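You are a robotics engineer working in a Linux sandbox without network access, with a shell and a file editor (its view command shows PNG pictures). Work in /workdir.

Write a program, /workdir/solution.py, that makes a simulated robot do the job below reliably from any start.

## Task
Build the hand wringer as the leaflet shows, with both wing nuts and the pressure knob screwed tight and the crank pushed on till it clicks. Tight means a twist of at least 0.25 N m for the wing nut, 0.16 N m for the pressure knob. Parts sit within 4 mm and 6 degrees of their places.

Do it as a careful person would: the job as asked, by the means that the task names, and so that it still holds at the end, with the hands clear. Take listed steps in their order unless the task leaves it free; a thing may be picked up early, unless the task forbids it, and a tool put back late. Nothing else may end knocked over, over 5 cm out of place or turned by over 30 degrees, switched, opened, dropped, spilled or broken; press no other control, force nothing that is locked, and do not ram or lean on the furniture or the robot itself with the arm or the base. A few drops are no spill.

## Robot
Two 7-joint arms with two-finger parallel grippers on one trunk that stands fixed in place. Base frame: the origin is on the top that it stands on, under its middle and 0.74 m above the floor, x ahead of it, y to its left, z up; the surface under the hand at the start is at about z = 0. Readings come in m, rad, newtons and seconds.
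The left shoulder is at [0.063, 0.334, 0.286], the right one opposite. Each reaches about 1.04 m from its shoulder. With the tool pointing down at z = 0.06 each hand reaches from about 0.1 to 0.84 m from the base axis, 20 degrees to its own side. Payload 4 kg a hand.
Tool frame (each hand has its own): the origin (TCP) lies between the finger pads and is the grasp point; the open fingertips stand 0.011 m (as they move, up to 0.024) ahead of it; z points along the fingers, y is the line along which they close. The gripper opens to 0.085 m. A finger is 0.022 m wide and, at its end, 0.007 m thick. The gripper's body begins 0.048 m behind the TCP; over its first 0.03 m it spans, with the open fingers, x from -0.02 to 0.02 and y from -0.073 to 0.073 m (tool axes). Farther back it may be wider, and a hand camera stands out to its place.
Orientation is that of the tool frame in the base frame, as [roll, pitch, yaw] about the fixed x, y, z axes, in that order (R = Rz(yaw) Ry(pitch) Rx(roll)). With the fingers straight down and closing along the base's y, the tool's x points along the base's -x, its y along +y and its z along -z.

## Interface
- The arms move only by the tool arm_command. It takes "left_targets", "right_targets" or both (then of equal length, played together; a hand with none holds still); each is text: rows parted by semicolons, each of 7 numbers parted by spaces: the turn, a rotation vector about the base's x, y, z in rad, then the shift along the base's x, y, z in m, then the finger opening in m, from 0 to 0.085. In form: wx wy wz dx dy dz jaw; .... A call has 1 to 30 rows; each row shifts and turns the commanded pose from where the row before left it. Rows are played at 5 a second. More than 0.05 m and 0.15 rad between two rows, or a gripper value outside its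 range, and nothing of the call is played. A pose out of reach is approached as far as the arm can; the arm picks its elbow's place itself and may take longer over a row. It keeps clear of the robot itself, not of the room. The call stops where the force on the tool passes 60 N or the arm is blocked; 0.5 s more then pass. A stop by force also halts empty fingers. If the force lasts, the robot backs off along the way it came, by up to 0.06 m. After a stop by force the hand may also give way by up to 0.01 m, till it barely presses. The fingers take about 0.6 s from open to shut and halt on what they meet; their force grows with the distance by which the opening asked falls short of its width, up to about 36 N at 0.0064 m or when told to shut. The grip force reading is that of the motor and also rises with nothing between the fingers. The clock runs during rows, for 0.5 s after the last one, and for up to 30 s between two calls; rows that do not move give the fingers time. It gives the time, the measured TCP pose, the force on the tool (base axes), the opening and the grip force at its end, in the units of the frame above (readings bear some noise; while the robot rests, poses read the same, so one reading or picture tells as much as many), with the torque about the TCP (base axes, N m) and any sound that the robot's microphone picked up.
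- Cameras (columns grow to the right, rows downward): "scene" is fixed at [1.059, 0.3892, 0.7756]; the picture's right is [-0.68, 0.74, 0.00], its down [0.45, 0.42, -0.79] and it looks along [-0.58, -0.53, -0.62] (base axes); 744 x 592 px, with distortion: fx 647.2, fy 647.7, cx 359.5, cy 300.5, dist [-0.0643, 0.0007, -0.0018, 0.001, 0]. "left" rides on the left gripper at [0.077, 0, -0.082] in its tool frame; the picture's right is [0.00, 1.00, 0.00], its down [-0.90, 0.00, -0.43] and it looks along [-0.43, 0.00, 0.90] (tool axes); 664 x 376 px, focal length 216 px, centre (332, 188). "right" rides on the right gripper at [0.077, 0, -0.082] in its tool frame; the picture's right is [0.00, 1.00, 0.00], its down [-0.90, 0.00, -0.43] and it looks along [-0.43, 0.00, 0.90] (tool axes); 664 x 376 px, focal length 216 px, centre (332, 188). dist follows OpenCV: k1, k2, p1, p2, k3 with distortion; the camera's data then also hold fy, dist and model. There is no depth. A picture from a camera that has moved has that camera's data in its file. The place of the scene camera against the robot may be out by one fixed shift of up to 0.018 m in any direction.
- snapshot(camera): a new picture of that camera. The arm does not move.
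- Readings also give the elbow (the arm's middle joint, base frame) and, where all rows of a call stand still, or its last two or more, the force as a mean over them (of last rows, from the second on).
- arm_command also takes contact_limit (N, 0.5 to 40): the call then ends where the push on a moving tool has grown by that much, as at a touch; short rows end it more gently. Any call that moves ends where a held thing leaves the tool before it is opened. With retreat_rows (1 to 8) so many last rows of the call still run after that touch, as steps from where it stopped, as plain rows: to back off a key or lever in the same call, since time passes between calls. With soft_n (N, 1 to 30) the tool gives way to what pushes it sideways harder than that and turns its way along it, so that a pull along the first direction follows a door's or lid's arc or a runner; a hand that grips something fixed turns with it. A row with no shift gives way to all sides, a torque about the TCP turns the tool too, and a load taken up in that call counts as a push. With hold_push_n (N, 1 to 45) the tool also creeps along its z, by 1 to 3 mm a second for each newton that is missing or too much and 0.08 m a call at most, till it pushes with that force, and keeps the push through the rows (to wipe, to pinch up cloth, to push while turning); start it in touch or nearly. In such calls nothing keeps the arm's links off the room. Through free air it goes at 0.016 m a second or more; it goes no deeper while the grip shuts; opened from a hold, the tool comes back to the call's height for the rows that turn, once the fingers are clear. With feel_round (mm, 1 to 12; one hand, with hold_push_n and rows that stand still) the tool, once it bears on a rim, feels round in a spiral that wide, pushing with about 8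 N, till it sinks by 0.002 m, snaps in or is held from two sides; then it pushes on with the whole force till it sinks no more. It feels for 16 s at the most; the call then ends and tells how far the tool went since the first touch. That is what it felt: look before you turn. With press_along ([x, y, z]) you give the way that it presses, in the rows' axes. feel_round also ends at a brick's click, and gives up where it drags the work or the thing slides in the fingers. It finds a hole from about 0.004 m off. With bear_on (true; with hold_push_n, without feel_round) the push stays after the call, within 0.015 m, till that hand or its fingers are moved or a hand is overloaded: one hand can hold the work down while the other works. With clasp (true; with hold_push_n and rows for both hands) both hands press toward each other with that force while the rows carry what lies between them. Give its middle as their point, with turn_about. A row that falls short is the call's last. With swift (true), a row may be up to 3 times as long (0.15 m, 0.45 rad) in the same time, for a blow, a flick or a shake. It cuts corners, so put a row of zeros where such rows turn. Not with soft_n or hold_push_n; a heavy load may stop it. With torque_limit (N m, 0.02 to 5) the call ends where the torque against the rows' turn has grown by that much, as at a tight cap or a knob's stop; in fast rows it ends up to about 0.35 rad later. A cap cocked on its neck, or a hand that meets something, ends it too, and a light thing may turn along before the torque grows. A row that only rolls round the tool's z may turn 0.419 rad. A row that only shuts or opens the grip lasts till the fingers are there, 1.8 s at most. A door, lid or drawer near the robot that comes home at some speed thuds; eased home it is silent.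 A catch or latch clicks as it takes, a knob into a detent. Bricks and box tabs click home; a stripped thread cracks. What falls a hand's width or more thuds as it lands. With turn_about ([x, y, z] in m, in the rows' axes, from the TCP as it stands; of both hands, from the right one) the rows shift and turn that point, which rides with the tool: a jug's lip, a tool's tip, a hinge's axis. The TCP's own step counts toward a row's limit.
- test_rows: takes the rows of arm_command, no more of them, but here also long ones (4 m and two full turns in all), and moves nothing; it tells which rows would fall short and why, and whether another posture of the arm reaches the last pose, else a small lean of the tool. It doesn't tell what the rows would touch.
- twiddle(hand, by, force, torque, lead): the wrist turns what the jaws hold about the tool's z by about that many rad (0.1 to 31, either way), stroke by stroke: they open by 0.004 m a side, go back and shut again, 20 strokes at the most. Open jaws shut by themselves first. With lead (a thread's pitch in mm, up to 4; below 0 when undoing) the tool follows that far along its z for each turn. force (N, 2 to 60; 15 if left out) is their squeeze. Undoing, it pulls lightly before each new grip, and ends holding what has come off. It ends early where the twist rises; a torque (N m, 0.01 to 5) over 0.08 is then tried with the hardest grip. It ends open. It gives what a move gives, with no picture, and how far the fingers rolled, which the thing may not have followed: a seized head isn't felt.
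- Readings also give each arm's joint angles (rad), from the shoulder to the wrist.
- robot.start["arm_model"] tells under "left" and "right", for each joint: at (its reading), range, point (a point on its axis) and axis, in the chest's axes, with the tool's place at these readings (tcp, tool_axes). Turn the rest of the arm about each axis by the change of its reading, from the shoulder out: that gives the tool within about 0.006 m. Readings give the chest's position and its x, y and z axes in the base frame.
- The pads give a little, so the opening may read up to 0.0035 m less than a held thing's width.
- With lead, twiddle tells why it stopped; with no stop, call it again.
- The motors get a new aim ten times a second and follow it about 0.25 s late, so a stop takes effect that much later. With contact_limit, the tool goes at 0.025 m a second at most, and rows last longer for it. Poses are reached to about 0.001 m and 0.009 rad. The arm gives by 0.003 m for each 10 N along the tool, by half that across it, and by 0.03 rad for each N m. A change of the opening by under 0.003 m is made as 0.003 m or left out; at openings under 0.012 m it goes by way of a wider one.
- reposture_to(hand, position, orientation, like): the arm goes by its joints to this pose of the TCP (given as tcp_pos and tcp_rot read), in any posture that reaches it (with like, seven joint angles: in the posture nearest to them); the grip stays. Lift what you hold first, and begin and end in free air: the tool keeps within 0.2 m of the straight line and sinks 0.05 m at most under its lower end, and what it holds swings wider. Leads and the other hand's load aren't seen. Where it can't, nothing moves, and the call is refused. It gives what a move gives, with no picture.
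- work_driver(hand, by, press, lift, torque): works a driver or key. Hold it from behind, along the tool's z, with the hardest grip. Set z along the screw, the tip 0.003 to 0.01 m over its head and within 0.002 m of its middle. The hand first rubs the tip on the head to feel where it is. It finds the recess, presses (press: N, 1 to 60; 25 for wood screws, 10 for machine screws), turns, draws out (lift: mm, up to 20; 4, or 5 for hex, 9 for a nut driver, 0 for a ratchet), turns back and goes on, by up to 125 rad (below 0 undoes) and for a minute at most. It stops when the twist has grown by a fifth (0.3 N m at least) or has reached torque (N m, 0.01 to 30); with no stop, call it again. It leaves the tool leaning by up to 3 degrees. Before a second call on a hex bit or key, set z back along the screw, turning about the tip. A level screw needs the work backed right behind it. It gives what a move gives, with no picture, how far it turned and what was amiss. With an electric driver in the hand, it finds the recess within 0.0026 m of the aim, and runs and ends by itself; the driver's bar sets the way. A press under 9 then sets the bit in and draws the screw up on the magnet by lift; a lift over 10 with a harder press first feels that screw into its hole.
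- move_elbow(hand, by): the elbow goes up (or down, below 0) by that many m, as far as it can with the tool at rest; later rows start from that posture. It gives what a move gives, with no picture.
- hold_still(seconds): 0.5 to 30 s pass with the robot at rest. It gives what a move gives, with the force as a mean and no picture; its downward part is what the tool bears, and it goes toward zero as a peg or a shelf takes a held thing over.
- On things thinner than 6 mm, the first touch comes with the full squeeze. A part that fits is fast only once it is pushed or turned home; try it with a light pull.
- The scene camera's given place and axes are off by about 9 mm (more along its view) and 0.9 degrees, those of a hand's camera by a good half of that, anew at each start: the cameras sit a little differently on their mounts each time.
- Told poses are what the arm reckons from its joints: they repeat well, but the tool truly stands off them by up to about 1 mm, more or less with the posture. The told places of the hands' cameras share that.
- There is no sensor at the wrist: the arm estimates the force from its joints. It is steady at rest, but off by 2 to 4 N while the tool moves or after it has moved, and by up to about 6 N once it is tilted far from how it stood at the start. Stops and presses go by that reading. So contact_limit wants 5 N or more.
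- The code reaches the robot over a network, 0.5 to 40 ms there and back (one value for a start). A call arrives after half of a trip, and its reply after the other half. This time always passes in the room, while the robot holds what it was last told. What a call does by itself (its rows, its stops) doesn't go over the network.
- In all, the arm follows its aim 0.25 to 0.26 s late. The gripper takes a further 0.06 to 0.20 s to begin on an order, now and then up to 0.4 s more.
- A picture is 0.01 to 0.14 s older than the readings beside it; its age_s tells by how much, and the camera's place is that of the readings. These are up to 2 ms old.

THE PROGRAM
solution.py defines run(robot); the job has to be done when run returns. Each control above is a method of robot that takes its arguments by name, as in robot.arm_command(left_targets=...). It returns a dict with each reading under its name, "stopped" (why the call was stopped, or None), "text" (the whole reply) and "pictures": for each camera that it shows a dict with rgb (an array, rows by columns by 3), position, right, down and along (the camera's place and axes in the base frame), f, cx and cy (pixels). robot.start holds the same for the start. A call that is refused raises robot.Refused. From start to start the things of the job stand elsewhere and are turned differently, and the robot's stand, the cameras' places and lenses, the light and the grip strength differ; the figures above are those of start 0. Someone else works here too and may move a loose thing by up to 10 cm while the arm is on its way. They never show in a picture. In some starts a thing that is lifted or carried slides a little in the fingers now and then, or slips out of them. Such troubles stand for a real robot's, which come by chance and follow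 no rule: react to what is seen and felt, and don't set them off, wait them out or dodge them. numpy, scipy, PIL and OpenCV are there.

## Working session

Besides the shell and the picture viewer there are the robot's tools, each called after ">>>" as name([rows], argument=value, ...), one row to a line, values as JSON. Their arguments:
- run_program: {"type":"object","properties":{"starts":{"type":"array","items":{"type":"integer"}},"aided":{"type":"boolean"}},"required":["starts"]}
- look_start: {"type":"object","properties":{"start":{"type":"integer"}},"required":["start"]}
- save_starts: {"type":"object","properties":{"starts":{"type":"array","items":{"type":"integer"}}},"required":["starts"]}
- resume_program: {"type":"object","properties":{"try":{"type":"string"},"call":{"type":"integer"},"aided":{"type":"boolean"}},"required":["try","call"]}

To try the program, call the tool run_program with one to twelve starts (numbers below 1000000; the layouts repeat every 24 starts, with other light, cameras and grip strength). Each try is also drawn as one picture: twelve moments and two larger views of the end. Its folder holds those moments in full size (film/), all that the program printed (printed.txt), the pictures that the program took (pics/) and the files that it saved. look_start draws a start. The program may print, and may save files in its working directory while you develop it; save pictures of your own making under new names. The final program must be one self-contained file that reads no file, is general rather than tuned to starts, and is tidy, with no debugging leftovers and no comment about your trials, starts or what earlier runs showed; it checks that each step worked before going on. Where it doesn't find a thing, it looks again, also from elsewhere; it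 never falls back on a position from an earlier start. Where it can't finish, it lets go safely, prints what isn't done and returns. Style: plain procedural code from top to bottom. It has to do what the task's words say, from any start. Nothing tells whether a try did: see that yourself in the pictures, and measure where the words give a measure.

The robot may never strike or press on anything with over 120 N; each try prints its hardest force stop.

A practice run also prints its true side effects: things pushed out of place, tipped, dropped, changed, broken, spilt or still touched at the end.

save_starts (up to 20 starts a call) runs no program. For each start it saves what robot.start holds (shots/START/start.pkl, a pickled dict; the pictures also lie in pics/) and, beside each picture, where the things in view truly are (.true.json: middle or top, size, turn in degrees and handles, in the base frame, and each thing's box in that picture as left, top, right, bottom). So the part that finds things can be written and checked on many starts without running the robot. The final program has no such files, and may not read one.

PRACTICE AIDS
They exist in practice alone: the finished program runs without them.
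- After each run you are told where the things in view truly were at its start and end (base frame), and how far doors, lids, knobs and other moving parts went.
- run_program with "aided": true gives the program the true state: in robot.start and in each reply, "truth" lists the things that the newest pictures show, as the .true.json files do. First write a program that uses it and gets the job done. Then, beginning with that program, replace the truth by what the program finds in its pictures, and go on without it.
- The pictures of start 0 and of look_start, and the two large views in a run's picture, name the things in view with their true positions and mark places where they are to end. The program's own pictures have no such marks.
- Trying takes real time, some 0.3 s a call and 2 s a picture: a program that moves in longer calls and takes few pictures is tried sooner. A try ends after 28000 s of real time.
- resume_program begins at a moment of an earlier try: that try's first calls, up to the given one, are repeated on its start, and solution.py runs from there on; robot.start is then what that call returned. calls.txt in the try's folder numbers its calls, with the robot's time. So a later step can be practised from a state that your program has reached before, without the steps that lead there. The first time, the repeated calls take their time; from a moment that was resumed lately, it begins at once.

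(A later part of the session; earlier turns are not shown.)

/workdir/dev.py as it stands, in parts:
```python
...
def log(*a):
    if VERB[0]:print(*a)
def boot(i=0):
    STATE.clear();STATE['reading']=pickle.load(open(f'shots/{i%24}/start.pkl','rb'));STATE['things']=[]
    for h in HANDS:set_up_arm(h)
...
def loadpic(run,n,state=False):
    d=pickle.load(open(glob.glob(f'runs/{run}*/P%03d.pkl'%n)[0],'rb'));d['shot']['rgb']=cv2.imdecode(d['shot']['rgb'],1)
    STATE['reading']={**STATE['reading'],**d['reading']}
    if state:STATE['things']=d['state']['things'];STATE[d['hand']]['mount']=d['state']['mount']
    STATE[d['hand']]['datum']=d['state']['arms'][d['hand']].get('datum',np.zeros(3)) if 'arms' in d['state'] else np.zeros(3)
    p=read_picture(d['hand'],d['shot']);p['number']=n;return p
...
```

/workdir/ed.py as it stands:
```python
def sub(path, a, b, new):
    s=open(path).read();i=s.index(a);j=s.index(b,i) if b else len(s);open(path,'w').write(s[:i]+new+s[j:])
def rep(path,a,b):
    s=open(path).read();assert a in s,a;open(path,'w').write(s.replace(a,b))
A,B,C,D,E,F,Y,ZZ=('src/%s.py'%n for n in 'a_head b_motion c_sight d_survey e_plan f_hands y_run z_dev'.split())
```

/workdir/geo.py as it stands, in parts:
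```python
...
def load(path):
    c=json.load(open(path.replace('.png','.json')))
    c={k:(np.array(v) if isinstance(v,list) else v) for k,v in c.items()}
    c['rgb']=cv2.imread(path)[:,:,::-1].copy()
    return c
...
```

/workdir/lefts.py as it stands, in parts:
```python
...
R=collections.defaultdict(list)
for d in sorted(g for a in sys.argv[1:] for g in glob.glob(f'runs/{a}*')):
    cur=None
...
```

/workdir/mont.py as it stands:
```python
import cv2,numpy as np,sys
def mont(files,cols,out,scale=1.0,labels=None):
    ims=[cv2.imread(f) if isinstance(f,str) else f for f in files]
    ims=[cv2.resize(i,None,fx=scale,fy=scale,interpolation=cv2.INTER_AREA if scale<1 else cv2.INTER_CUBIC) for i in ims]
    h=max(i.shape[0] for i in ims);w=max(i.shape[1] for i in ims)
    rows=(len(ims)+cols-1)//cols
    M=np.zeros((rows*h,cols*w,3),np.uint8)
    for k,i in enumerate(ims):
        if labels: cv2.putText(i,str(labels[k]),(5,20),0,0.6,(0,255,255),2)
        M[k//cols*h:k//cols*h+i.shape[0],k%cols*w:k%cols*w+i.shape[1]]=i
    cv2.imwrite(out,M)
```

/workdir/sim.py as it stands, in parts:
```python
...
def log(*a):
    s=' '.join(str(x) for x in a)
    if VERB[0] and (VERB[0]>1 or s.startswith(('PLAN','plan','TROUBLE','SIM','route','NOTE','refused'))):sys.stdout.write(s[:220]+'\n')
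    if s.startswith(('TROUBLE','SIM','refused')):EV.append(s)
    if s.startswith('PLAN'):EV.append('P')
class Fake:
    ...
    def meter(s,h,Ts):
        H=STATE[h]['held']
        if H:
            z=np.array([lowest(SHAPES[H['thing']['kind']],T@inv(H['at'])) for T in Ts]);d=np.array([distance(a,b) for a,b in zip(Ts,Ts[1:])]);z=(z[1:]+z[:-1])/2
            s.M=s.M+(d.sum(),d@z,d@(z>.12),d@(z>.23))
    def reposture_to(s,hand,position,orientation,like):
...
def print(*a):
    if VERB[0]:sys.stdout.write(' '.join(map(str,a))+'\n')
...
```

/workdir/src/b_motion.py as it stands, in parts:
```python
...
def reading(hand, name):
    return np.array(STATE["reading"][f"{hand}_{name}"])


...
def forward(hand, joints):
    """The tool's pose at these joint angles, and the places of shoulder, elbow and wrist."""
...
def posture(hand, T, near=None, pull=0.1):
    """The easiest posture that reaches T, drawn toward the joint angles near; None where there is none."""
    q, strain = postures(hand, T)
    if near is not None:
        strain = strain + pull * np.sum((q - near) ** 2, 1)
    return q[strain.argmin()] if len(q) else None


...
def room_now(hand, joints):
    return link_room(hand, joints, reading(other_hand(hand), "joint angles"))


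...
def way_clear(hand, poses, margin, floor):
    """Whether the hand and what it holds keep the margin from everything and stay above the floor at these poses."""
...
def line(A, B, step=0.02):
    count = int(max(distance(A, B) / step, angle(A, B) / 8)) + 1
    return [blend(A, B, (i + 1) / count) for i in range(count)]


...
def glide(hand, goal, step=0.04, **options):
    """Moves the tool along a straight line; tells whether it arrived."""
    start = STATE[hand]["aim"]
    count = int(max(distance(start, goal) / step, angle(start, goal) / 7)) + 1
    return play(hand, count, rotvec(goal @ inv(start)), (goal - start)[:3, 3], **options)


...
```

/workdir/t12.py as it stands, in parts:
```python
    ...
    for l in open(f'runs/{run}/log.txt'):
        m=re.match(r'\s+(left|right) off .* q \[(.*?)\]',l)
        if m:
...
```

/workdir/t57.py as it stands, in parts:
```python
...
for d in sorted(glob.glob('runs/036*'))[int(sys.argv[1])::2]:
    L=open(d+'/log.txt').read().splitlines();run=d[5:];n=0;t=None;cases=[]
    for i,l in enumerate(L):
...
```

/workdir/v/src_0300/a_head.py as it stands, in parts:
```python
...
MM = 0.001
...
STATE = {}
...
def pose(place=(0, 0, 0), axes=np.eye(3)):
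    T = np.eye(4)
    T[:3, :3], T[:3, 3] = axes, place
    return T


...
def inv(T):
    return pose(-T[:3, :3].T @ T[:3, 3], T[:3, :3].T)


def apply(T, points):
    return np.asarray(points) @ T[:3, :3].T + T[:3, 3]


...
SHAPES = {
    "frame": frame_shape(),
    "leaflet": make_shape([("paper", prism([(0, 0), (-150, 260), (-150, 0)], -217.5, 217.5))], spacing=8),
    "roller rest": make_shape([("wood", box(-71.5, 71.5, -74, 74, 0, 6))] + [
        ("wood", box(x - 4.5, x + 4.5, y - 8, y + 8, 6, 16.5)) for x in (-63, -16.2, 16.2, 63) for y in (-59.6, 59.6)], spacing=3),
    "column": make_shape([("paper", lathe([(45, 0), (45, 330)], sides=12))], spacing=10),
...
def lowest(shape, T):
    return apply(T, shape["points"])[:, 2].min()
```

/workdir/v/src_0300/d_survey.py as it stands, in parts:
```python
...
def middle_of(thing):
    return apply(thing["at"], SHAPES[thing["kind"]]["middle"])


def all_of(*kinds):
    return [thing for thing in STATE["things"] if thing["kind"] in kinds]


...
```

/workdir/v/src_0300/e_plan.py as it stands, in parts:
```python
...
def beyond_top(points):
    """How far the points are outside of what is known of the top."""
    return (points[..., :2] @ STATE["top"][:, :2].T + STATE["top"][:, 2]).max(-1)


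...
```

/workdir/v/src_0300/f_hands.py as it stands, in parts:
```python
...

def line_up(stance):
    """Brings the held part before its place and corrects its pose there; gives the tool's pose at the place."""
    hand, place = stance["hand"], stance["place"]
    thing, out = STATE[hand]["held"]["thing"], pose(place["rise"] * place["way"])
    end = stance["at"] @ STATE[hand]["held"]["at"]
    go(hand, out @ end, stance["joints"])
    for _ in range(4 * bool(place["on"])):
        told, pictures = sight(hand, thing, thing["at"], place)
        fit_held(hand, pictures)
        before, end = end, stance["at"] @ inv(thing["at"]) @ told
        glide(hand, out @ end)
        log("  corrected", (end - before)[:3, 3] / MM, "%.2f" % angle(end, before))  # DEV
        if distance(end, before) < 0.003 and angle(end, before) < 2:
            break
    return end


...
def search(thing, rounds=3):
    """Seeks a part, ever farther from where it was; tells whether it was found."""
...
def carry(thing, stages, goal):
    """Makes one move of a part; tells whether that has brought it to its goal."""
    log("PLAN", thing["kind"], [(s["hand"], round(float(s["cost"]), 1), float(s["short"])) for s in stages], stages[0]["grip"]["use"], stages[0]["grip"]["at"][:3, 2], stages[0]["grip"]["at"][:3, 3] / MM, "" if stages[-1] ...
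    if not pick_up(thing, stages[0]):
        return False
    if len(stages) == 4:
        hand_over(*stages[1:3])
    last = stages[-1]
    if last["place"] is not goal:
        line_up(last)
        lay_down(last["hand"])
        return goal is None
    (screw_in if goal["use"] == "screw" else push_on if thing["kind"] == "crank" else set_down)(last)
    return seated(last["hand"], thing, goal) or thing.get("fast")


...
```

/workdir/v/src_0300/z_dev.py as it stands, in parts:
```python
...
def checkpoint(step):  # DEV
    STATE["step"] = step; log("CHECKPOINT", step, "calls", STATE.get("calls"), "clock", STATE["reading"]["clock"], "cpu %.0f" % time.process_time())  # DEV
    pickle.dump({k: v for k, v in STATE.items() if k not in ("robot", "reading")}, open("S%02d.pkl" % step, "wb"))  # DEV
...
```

View /workdir/runs/037_start159/film.png

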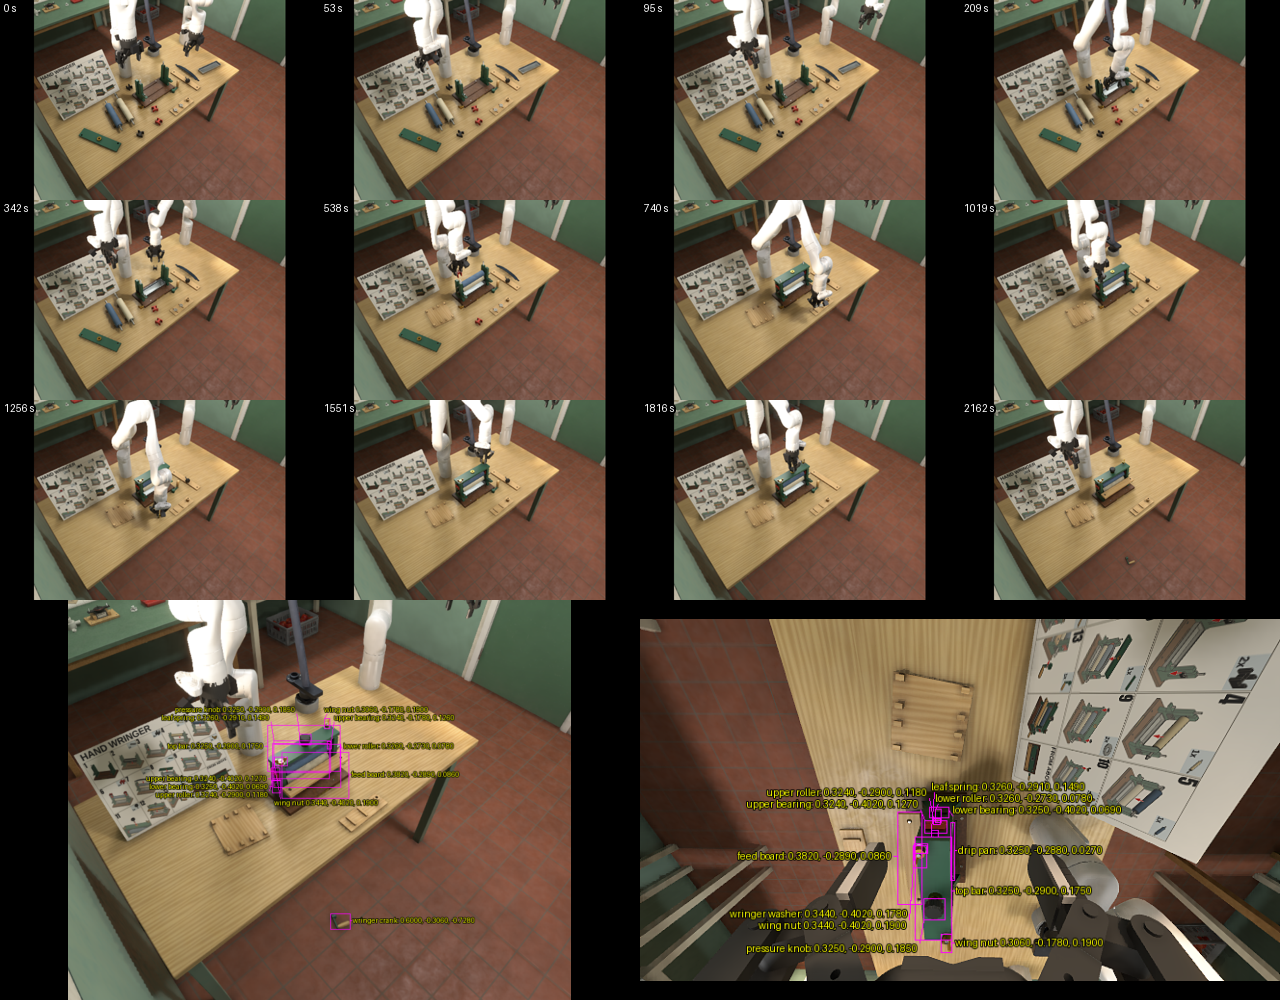

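```bash
cd /workdir; cat > t59.py <<'E'
exec(open('dev.py').read())
import re
rows=[]
for d in sorted(g for a in sys.argv[1:] for g in glob.glob(f'runs/{a}*')):
    if not os.path.exists(d+'/log.txt'):continue
    L=open(d+'/log.txt').read().splitlines();n=0
    for i,l in enumerate(L):
        if l.startswith('picture'):n=int(l.split()[1])
        if l.startswith('PLAN'):plan=l
        if l.startswith('TROUBLE') and 'slipped' in l:
            kind=l[12:l.index(' slipped')];inj=any(x.startswith('DROP') for x in L[i-8:i])
            try:
                S=pickle.load(open(d+'/P%03d.pkl'%(n+1),'rb'))
            except Exception:continue
            t=[t for t in S['state']['things'] if t['kind']==kind and t.get('lost')]
            if not t:continue
            t=t[0];m=middle_of(t);low=lowest(SHAPES[kind],t['at']);end=None
            for x in L[i:]:
                if x.startswith('PLAN '+kind) or x.startswith('FATAL') or x.startswith('CHECKPOINT'):break
                if x.startswith('picture'):n2=int(x.split()[1])
            if x.startswith('PLAN'):
                S2=pickle.load(open(d+'/P%03d.pkl'%(n2+1),'rb'));j=[k for k,o in enumerate(S['state']['things']) if o is t][0];end=middle_of(S2['state']['things'][j])
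            h='right' if 'right' in L[i-1][:12] else 'left';q=np.array(re.search(r'q \[(.*?)\]',L[i-1] if not inj else [x for x in L[i-8:i] if ' off ' in x][-1])[1].split(),float)
            if not STATE:boot(0)
            z=forward(h,q)[0][:3,2]
            rows.append((inj,kind,low,None if end is None else (end-m)[:2],z,d[5:],x[:5]))
for inj in(False,True):
    print('injected' if inj else 'real')
    for r in sorted([r for r in rows if r[0]==inj],key=lambda r:(r[1],r[2])):
        if inj:continue
        print('  %-14s h %3.0f moved %s tool %s %s'%(r[1],r[2]/MM,r[6] if r[3] is None else '%3.0f %s'%(np.linalg.norm(r[3])/MM,(r[3]/MM).round()),r[4][:2].round(1),r[5]))
import collections;K=collections.defaultdict(list)
for r in sorted([r for r in rows if r[0]],key=lambda r:r[2]):K[r[1]].append('%.0f:%s'%(r[2]*100,r[6][0] if r[3] is None else '%.0f'%(np.linalg.norm(r[3])*100)))
for k,v in K.items():print('  ',k,' '.join(v))
E
python3 t59.py 020 021 024 025 031 036 037; awk '/^884 /{p=1} p' runs/037_start159/log.txt | grep -E "^[0-9]+ " | head -5 | cut -c1-160
```

```text
real
  crank          h  39 moved   6 [5. 3.] tool [ 0.2 -0.2] 021_start73
  crank          h  40 moved  32 [ 5. 31.] tool [-0. -0.] 025_start122
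  crank          h  81 moved  48 [-36. -32.] tool [-0.1  0. ] 031_start124
  crank          h  88 moved  79 [-14.  78.] tool [0. 0.] 036_start141
  crank          h 114 moved  93 [-31. -88.] tool [-0.  -0.3] 031_start126
  crank          h 115 moved FATAL tool [-0.7 -0.1] 037_start159
  drip pan       h  40 moved   4 [-0.  4.] tool [-0.  0.] 036_start144
  drip pan       h 173 moved FATAL tool [ 0. -0.] 020_start56
  drip pan       h 183 moved   4 [ 0. -4.] tool [-0. -0.] 021_start76
  leaf spring    h  40 moved   1 [-0.  1.] tool [-0. -0.] 020_start62
  leaf spring    h  91 moved FATAL tool [0. 0.] 024_start104
  lower bearing  h  39 moved  48 [  8. -47.] tool [0.1 0.7] 025_start123
  lower bearing  h  39 moved   2 [-2.  1.] tool [0.1 0.7] 025_start122
  lower bearing  h 200 moved 218 [-120.  182.] tool [-0.4  0.6] 024_start111
  lower bearing  h 204 moved  74 [-14. -73.] tool [0.1 0.7] 024_start105
  lower bearing  h 260 moved 215 [-141.  163.] tool [-0.1 -0.7] 025_start123
  pressure knob  h  40 moved  60 [-21.  56.] tool [0.2 0.3] 024_start103
  pressure knob  h  83 moved  15 [-10.  12.] tool [-0.7 -0. ] 021_start93
  pressure knob  h 140 moved  52 [-51.  12.] tool [ 0.3 -0.1] 021_start73
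  top bar        h  40 moved   1 [-1.  1.] tool [-0. -0.] 036_start142
  top bar        h  41 moved   1 [-0. -1.] tool [-0. -0.] 031_start133
  top bar        h  42 moved   5 [ 5. -0.] tool [-0. -0.] 025_start122
  top bar        h  46 moved   1 [ 1. -1.] tool [-0.  0.] 036_start144
  top bar        h  56 moved   2 [-1. -1.] tool [-0.  0.] 025_start122
  top bar        h 199 moved   1 [ 0. -1.] tool [ 0. -0.] 031_start134
  top bar        h 251 moved 191 [188. -38.] tool [ 0. -0.] 020_start62
  upper bearing  h 125 moved CHECK tool [-0.2 -0.7] 021_start93
  upper bearing  h 127 moved  24 [-16. -18.] tool [-0. -0.] 024_start106
  upper bearing  h 129 moved FATAL tool [-0.  0.] 037_start155
  upper roller   h  46 moved   1 [-1.  1.] tool [-0.  0.] 024_start109
  upper roller   h  46 moved   1 [-1.  0.] tool [-0.3 -0. ] 036_start145
  upper roller   h  46 moved   1 [1. 1.] tool [0. 0.] 025_start116
  washer         h  33 moved  10 [-2. 10.] tool [0. 0.] 025_start114
  washer         h  46 moved FATAL tool [-0. -0.] 036_start142
  washer         h 197 moved CHECK tool [0.  0.1] 021_start78
  washer         h 203 moved 103 [77. 68.] tool [-0.  -0.7] 025_start116
  washer         h 221 moved 196 [-140.  138.] tool [-0.  0.] 025_start116
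  wing nut       h  39 moved  31 [ 30. -11.] tool [0. 0.] 037_start159
  wing nut       h  40 moved  35 [  1. -35.] tool [-0. -0.] 031_start131
  wing nut       h  90 moved   3 [-3. -0.] tool [0. 0.] 031_start131
  wing nut       h 140 moved  67 [-62.  26.] tool [-0.5 -0.5] 031_start131
  wing nut       h 150 moved   6 [-0. -6.] tool [-0.  -0.1] 037_start156
  wing nut       h 185 moved  22 [21. -7.] tool [0. 0.] 037_start159
  wing nut       h 185 moved FATAL tool [-0. -0.] 021_start93
  wing nut       h 186 moved   1 [ 1. -0.] tool [-0.  0.] 021_start93
  wing nut       h 186 moved   1 [ 1. -0.] tool [-0.  0.] 021_start93
  wing nut       h 186 moved   1 [ 1. -0.] tool [-0.  0.] 021_start93
  wing nut       h 187 moved   1 [1. 0.] tool [-0.  0.] 021_start93
  wing nut       h 187 moved   1 [1. 0.] tool [-0.  0.] 021_start93
  wing nut       h 201 moved   0 [ 0. -0.] tool [-0.2  0. ] 021_start93
  wing nut       h 203 moved  25 [24. -4.] tool [0. 0.] 037_start156
  wing nut       h 203 moved   2 [2. 0.] tool [0. 0.] 037_start149
  wing nut       h 217 moved   1 [-0.  1.] tool [-0. -0.] 021_start93
  wing nut       h 218 moved   0 [ 0. -0.] tool [-0. -0.] 021_start93
  wing nut       h 252 moved   0 [-0. -0.] tool [0. 0.] 021_start76
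injected
   drip pan 2:1 3:2 5:1 7:3 9:3 10:2 14:1 17:2 20:3 20:1
   pressure knob 4:1 7:8 7:6 8:2 9:1 9:6 10:7 14:7
   wing nut 4:1 9:7 9:0 9:6 9:5 19:3 20:11 20:0 20:0 25:0 25:0 25:0 25:0 25:0
   crank 7:2 7:5 9:16 11:6 12:2 12:7
   lower bearing 8:8 13:F 13:F 14:18 17:C 17:C 17:F 19:2 19:r 19:9 19:16 20:2 22:28 22:C 25:20 27:13 27:18 27:19 27:29
   upper roller 8:2 9:2 16:C 17:10 19:1 20:23 21:C 22:11 25:1 26:1 26:C
   upper bearing 8:5 13:F 14:4 15:1 16:6 17:0 17:C 17:C 17:C 17:C 17:C 17:C 18:3 18:6 20:F 20:26 20:F 22:34 22:20 22:19 22:C 22:C 22:C 22:C 22:0 22:C 26:13 27:C
   leaf spring 9:1 14:0 17:F 17:F 17:F 20:0 20:0 20:1 20:2 22:F
   top bar 11:9 17:F 17:1 20:F 20:0 20:0 21:5
   lower roller 12:20 16:17 19:2 22:18 25:F 25:2 26:C
   feed board 13:4 19:13 22:0 22:F 22:F 25:3 26:1
   washer 13:5 13:F 16:0 16:F 16:6 17:1 17:3 17:2 17:3 18:13 18:F 18:1 19:0 20:C 22:F 25:20 25:15 25:F 25:C 25:9 25:C 25:20 25:C 25:0 25:10
884 arm_command {} 1940.5 stopped in row 2 (right hand): the held thing left the tool; the commanded pose is now the measured one
885 arm_command {} 1941.8  NOTE heard: thud
886 reposture_to {'hand': 'right'} 1944.8  NOTE heard: thud
887 snapshot {'camera': 'right'} None 
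888 reposture_to {'hand': 'right'} 1950.1 
```

```bash
cd /workdir; python3 - <<'E'
from ed import *
rep(F,'''def line_up(stance):''','''def can_glide(hand, way):
    """Whether the hand and its load can follow straight lines through these poses."""
    joints, legs = reading(hand, "joint angles"), list(zip(way, way[1:]))
    for T in (T for A, B in legs for T in line(A, B, 0.05)):
        before, joints = joints, posture(hand, T, joints, 100)
        if joints is None or np.abs(joints - before).max() > 0.6 or room_now(hand, joints) < 0:
            return False
    return way_clear(hand, (T for A, B in legs for T in line(A, B, 0.015)), 0.006, 0.02)


def draw_in(hand, goal):
    """Carries a part low over the top to beside the wringer, so that it isn't raised high near the top's edge."""
    start, frame, thing = STATE[hand]["aim"], all_of("frame")[0]["at"], STATE[hand]["held"]["thing"]
    here, low = middle_of(thing) * (1, 1, 0), lowest(SHAPES[thing["kind"]], thing["at"])
    ways = [[here]] + [[here, *apply(frame, [(front, side * y, 0), (x, side * y, 0)])] for side, y, x, front
                       in itertools.product((1, -1), (0.2, 0.24, 0.29), (0.02, 0.07), (0.11, 0.16, 0.21))]
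    ways.sort(key=lambda way: np.linalg.norm(np.diff(way, axis=0), axis=1).sum() + 6 * max(0, beyond_top(way[-1]) + 0.2)
              + 2 * np.linalg.norm((way[-1] - goal[:3, 3])[:2]))
    for way in itertools.takewhile(lambda way: len(way) > 1, ways):
        for height in (0.05, 0.065):
            poses = [pose(spot - here + max(0, height - low) * Z) @ start for spot in way[1:]]
            if can_glide(hand, [start, *poses]):
                log("DRAW", thing["kind"], (apply(inv(frame), way)[:, :2] / MM).round().tolist(), height)  # DEV
                return all(glide(hand, T, 0.03) for T in poses)
    log("DRAW", thing["kind"], (apply(inv(frame), here)[:2] / MM).round().tolist(), "stays", [len(way) for way in ways].index(1))  # DEV
    return False


def line_up(stance):''')
rep(F,'''        return goal is None
    (screw_in''','''        return goal is None
    if goal["use"] is not None and SHAPES[thing["kind"]]["radius"] < 0.06 and middle_of(thing)[2] < 0.1:
        draw_in(last["hand"], goal["at"])
    (screw_in''')
rep('sim.py',"s.startswith(('PLAN','plan','TROUBLE','SIM','route','NOTE','refused'))","s.startswith(('TROUBLE','SIM','DRAW','refused'))")
rep('sim.py',"s.M=s.M+(d.sum(),d@z,d@(z>.12),d@(z>.23))","e=np.array([.285-apply(inv(all_of('frame')[0]['at']),T[:3,3])[0] for T in Ts[1:]]).clip(.02);s.M=s.M+(d.sum(),d@z,d@(z>.12),100*(SHAPES[H['thing']['kind']]['radius']<.06)*d@np.interp(z/e,(.6,1,2,3,6),(0,.04,.2,.28,.4)))")
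E
export OMP_NUM_THREADS=1; (V=1 python3 sim.py 037_start155 > v/o0 & V=1 python3 sim.py 037_start159 > v/o1; wait); cut -c1-170 v/o0 v/o1
```

```text
DRAW lower bearing [[153.0, -188.0], [110.0, -200.0], [20.0, -200.0]] 0.05
DRAW lower bearing [[165.0, -127.0], [110.0, 200.0], [20.0, 200.0]] 0.05
DRAW upper bearing [-146.0, -77.0] stays 0
DRAW upper bearing [[229.0, -144.0], [110.0, 200.0], [20.0, 200.0]] 0.05
DRAW washer [[202.0, 75.0], [110.0, -240.0], [20.0, -240.0]] 0.05
DRAW washer [[201.0, 21.0], [110.0, 240.0], [20.0, 240.0]] 0.05
DRAW wing nut [-155.0, 162.0] stays 0
DRAW wing nut [[136.0, 114.0], [110.0, 200.0], [20.0, 200.0]] 0.05
DRAW pressure knob [[203.0, 141.0], [110.0, 200.0], [20.0, 200.0]] 0.05
DRAW crank [[234.0, 348.0], [110.0, 240.0], [20.0, 240.0]] 0.05
037_start155 sim 1163 cpu 65 [12.32  1.68  6.81  4.12] 
DRAW lower bearing [[220.0, -284.0], [110.0, -200.0], [20.0, -200.0]] 0.05
DRAW lower bearing [-165.0, 168.0] stays 0
DRAW upper bearing [[138.0, -98.0], [110.0, -200.0], [20.0, -200.0]] 0.05
DRAW upper bearing [[227.0, -144.0], [110.0, -200.0], [20.0, -200.0]] 0.05
DRAW washer [[234.0, -4.0], [110.0, -240.0], [20.0, -240.0]] 0.05
DRAW washer [[232.0, 50.0], [110.0, 240.0], [20.0, 240.0]] 0.05
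DRAW wing nut [-95.0, 209.0] stays 0
DRAW wing nut [[195.0, -112.0], [160.0, 200.0], [20.0, 200.0]] 0.05
DRAW pressure knob [[230.0, 117.0], [110.0, -200.0], [20.0, -200.0]] 0.05
DRAW crank [[98.0, 130.0], [110.0, 200.0], [20.0, 200.0]] 0.065
037_start159 sim 1125 cpu 71 [13.3   1.85  7.46  7.98] 
```

```bash
cd /workdir && ls && wc -l src/*.py && cat build.sh && ls runs 2>/dev/null | tail -5
```

```text
build.sh
c0.py
dev.py
drops.py
e.py
e1.py
e2.py
e3.py
ed.py
errs.py
exp.sh
f1.pkl
f1.py
f2.pkl
f2.py
f3.pkl
f3.py
f4.pkl
f4.py
f5.py
fit0.py
geo.py
lefts.py
lib0.py
m_frame.py
m_parts.py
mont.py
old_head.py
pics
psim.sh
res.py
runs
seg.sh
shots
show.sh
sim.py
slips.py
solution.py
src
stack.py
start0
t1.py
t10.py
t11.py
t12.py
t13.py
t14.py
t15.py
t16.py
t17.py
t18.py
t19.py
t2.py
t20.py
t21.py
t22.py
t23.py
t24.py
t25.py
t26.py
t27.py
t28.py
t29.py
t3.py
t30.py
t31.py
t32.py
t33.py
t34.py
t35.py
t36.py
t37.py
t38.py
t4.py
t40.py
t41.py
t42.py
t43.py
t44.py
t45.py
t46.py
t47.py
t48.py
t49.py
t5.py
t50.py
t51.py
t52.py
t53.py
t54.py
t55.py
t56.py
t57.py
t58.py
t59.py
t6.py
t7.py
t8.py
t9.py
tr.py
v
x0.py
x1.py
x2.py
zoom.py
   308 src/a_head.py
   310 src/b_motion.py
   365 src/c_sight.py
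   316 src/d_survey.py
   145 src/d_tumble.py
   392 src/e_plan.py
   610 src/f_hands.py
    38 src/y_run.py
    69 src/z_dev.py
  2553 total
#!/bin/bash
# build.sh [final | path/to/Sxx.pkl]
cd /workdir
if [ "$1" = final ]; then cat src/[a-y]_*.py | grep -v '# DEV$' | sed 's/# FINAL //' > solution.py; else cat src/*.py > solution.py; fi
if [ -f "$1" ]; then python3 -c "
import pickle;b=open('$1','rb').read();print('call',pickle.loads(b)['calls']);open('solution.py','a').write('RESUME = %r\n'%b)"; fi
python3 -c "import ast;ast.parse(open('solution.py').read())" && wc -l solution.py
037_start155
037_start156
037_start157
037_start158
037_start159
```

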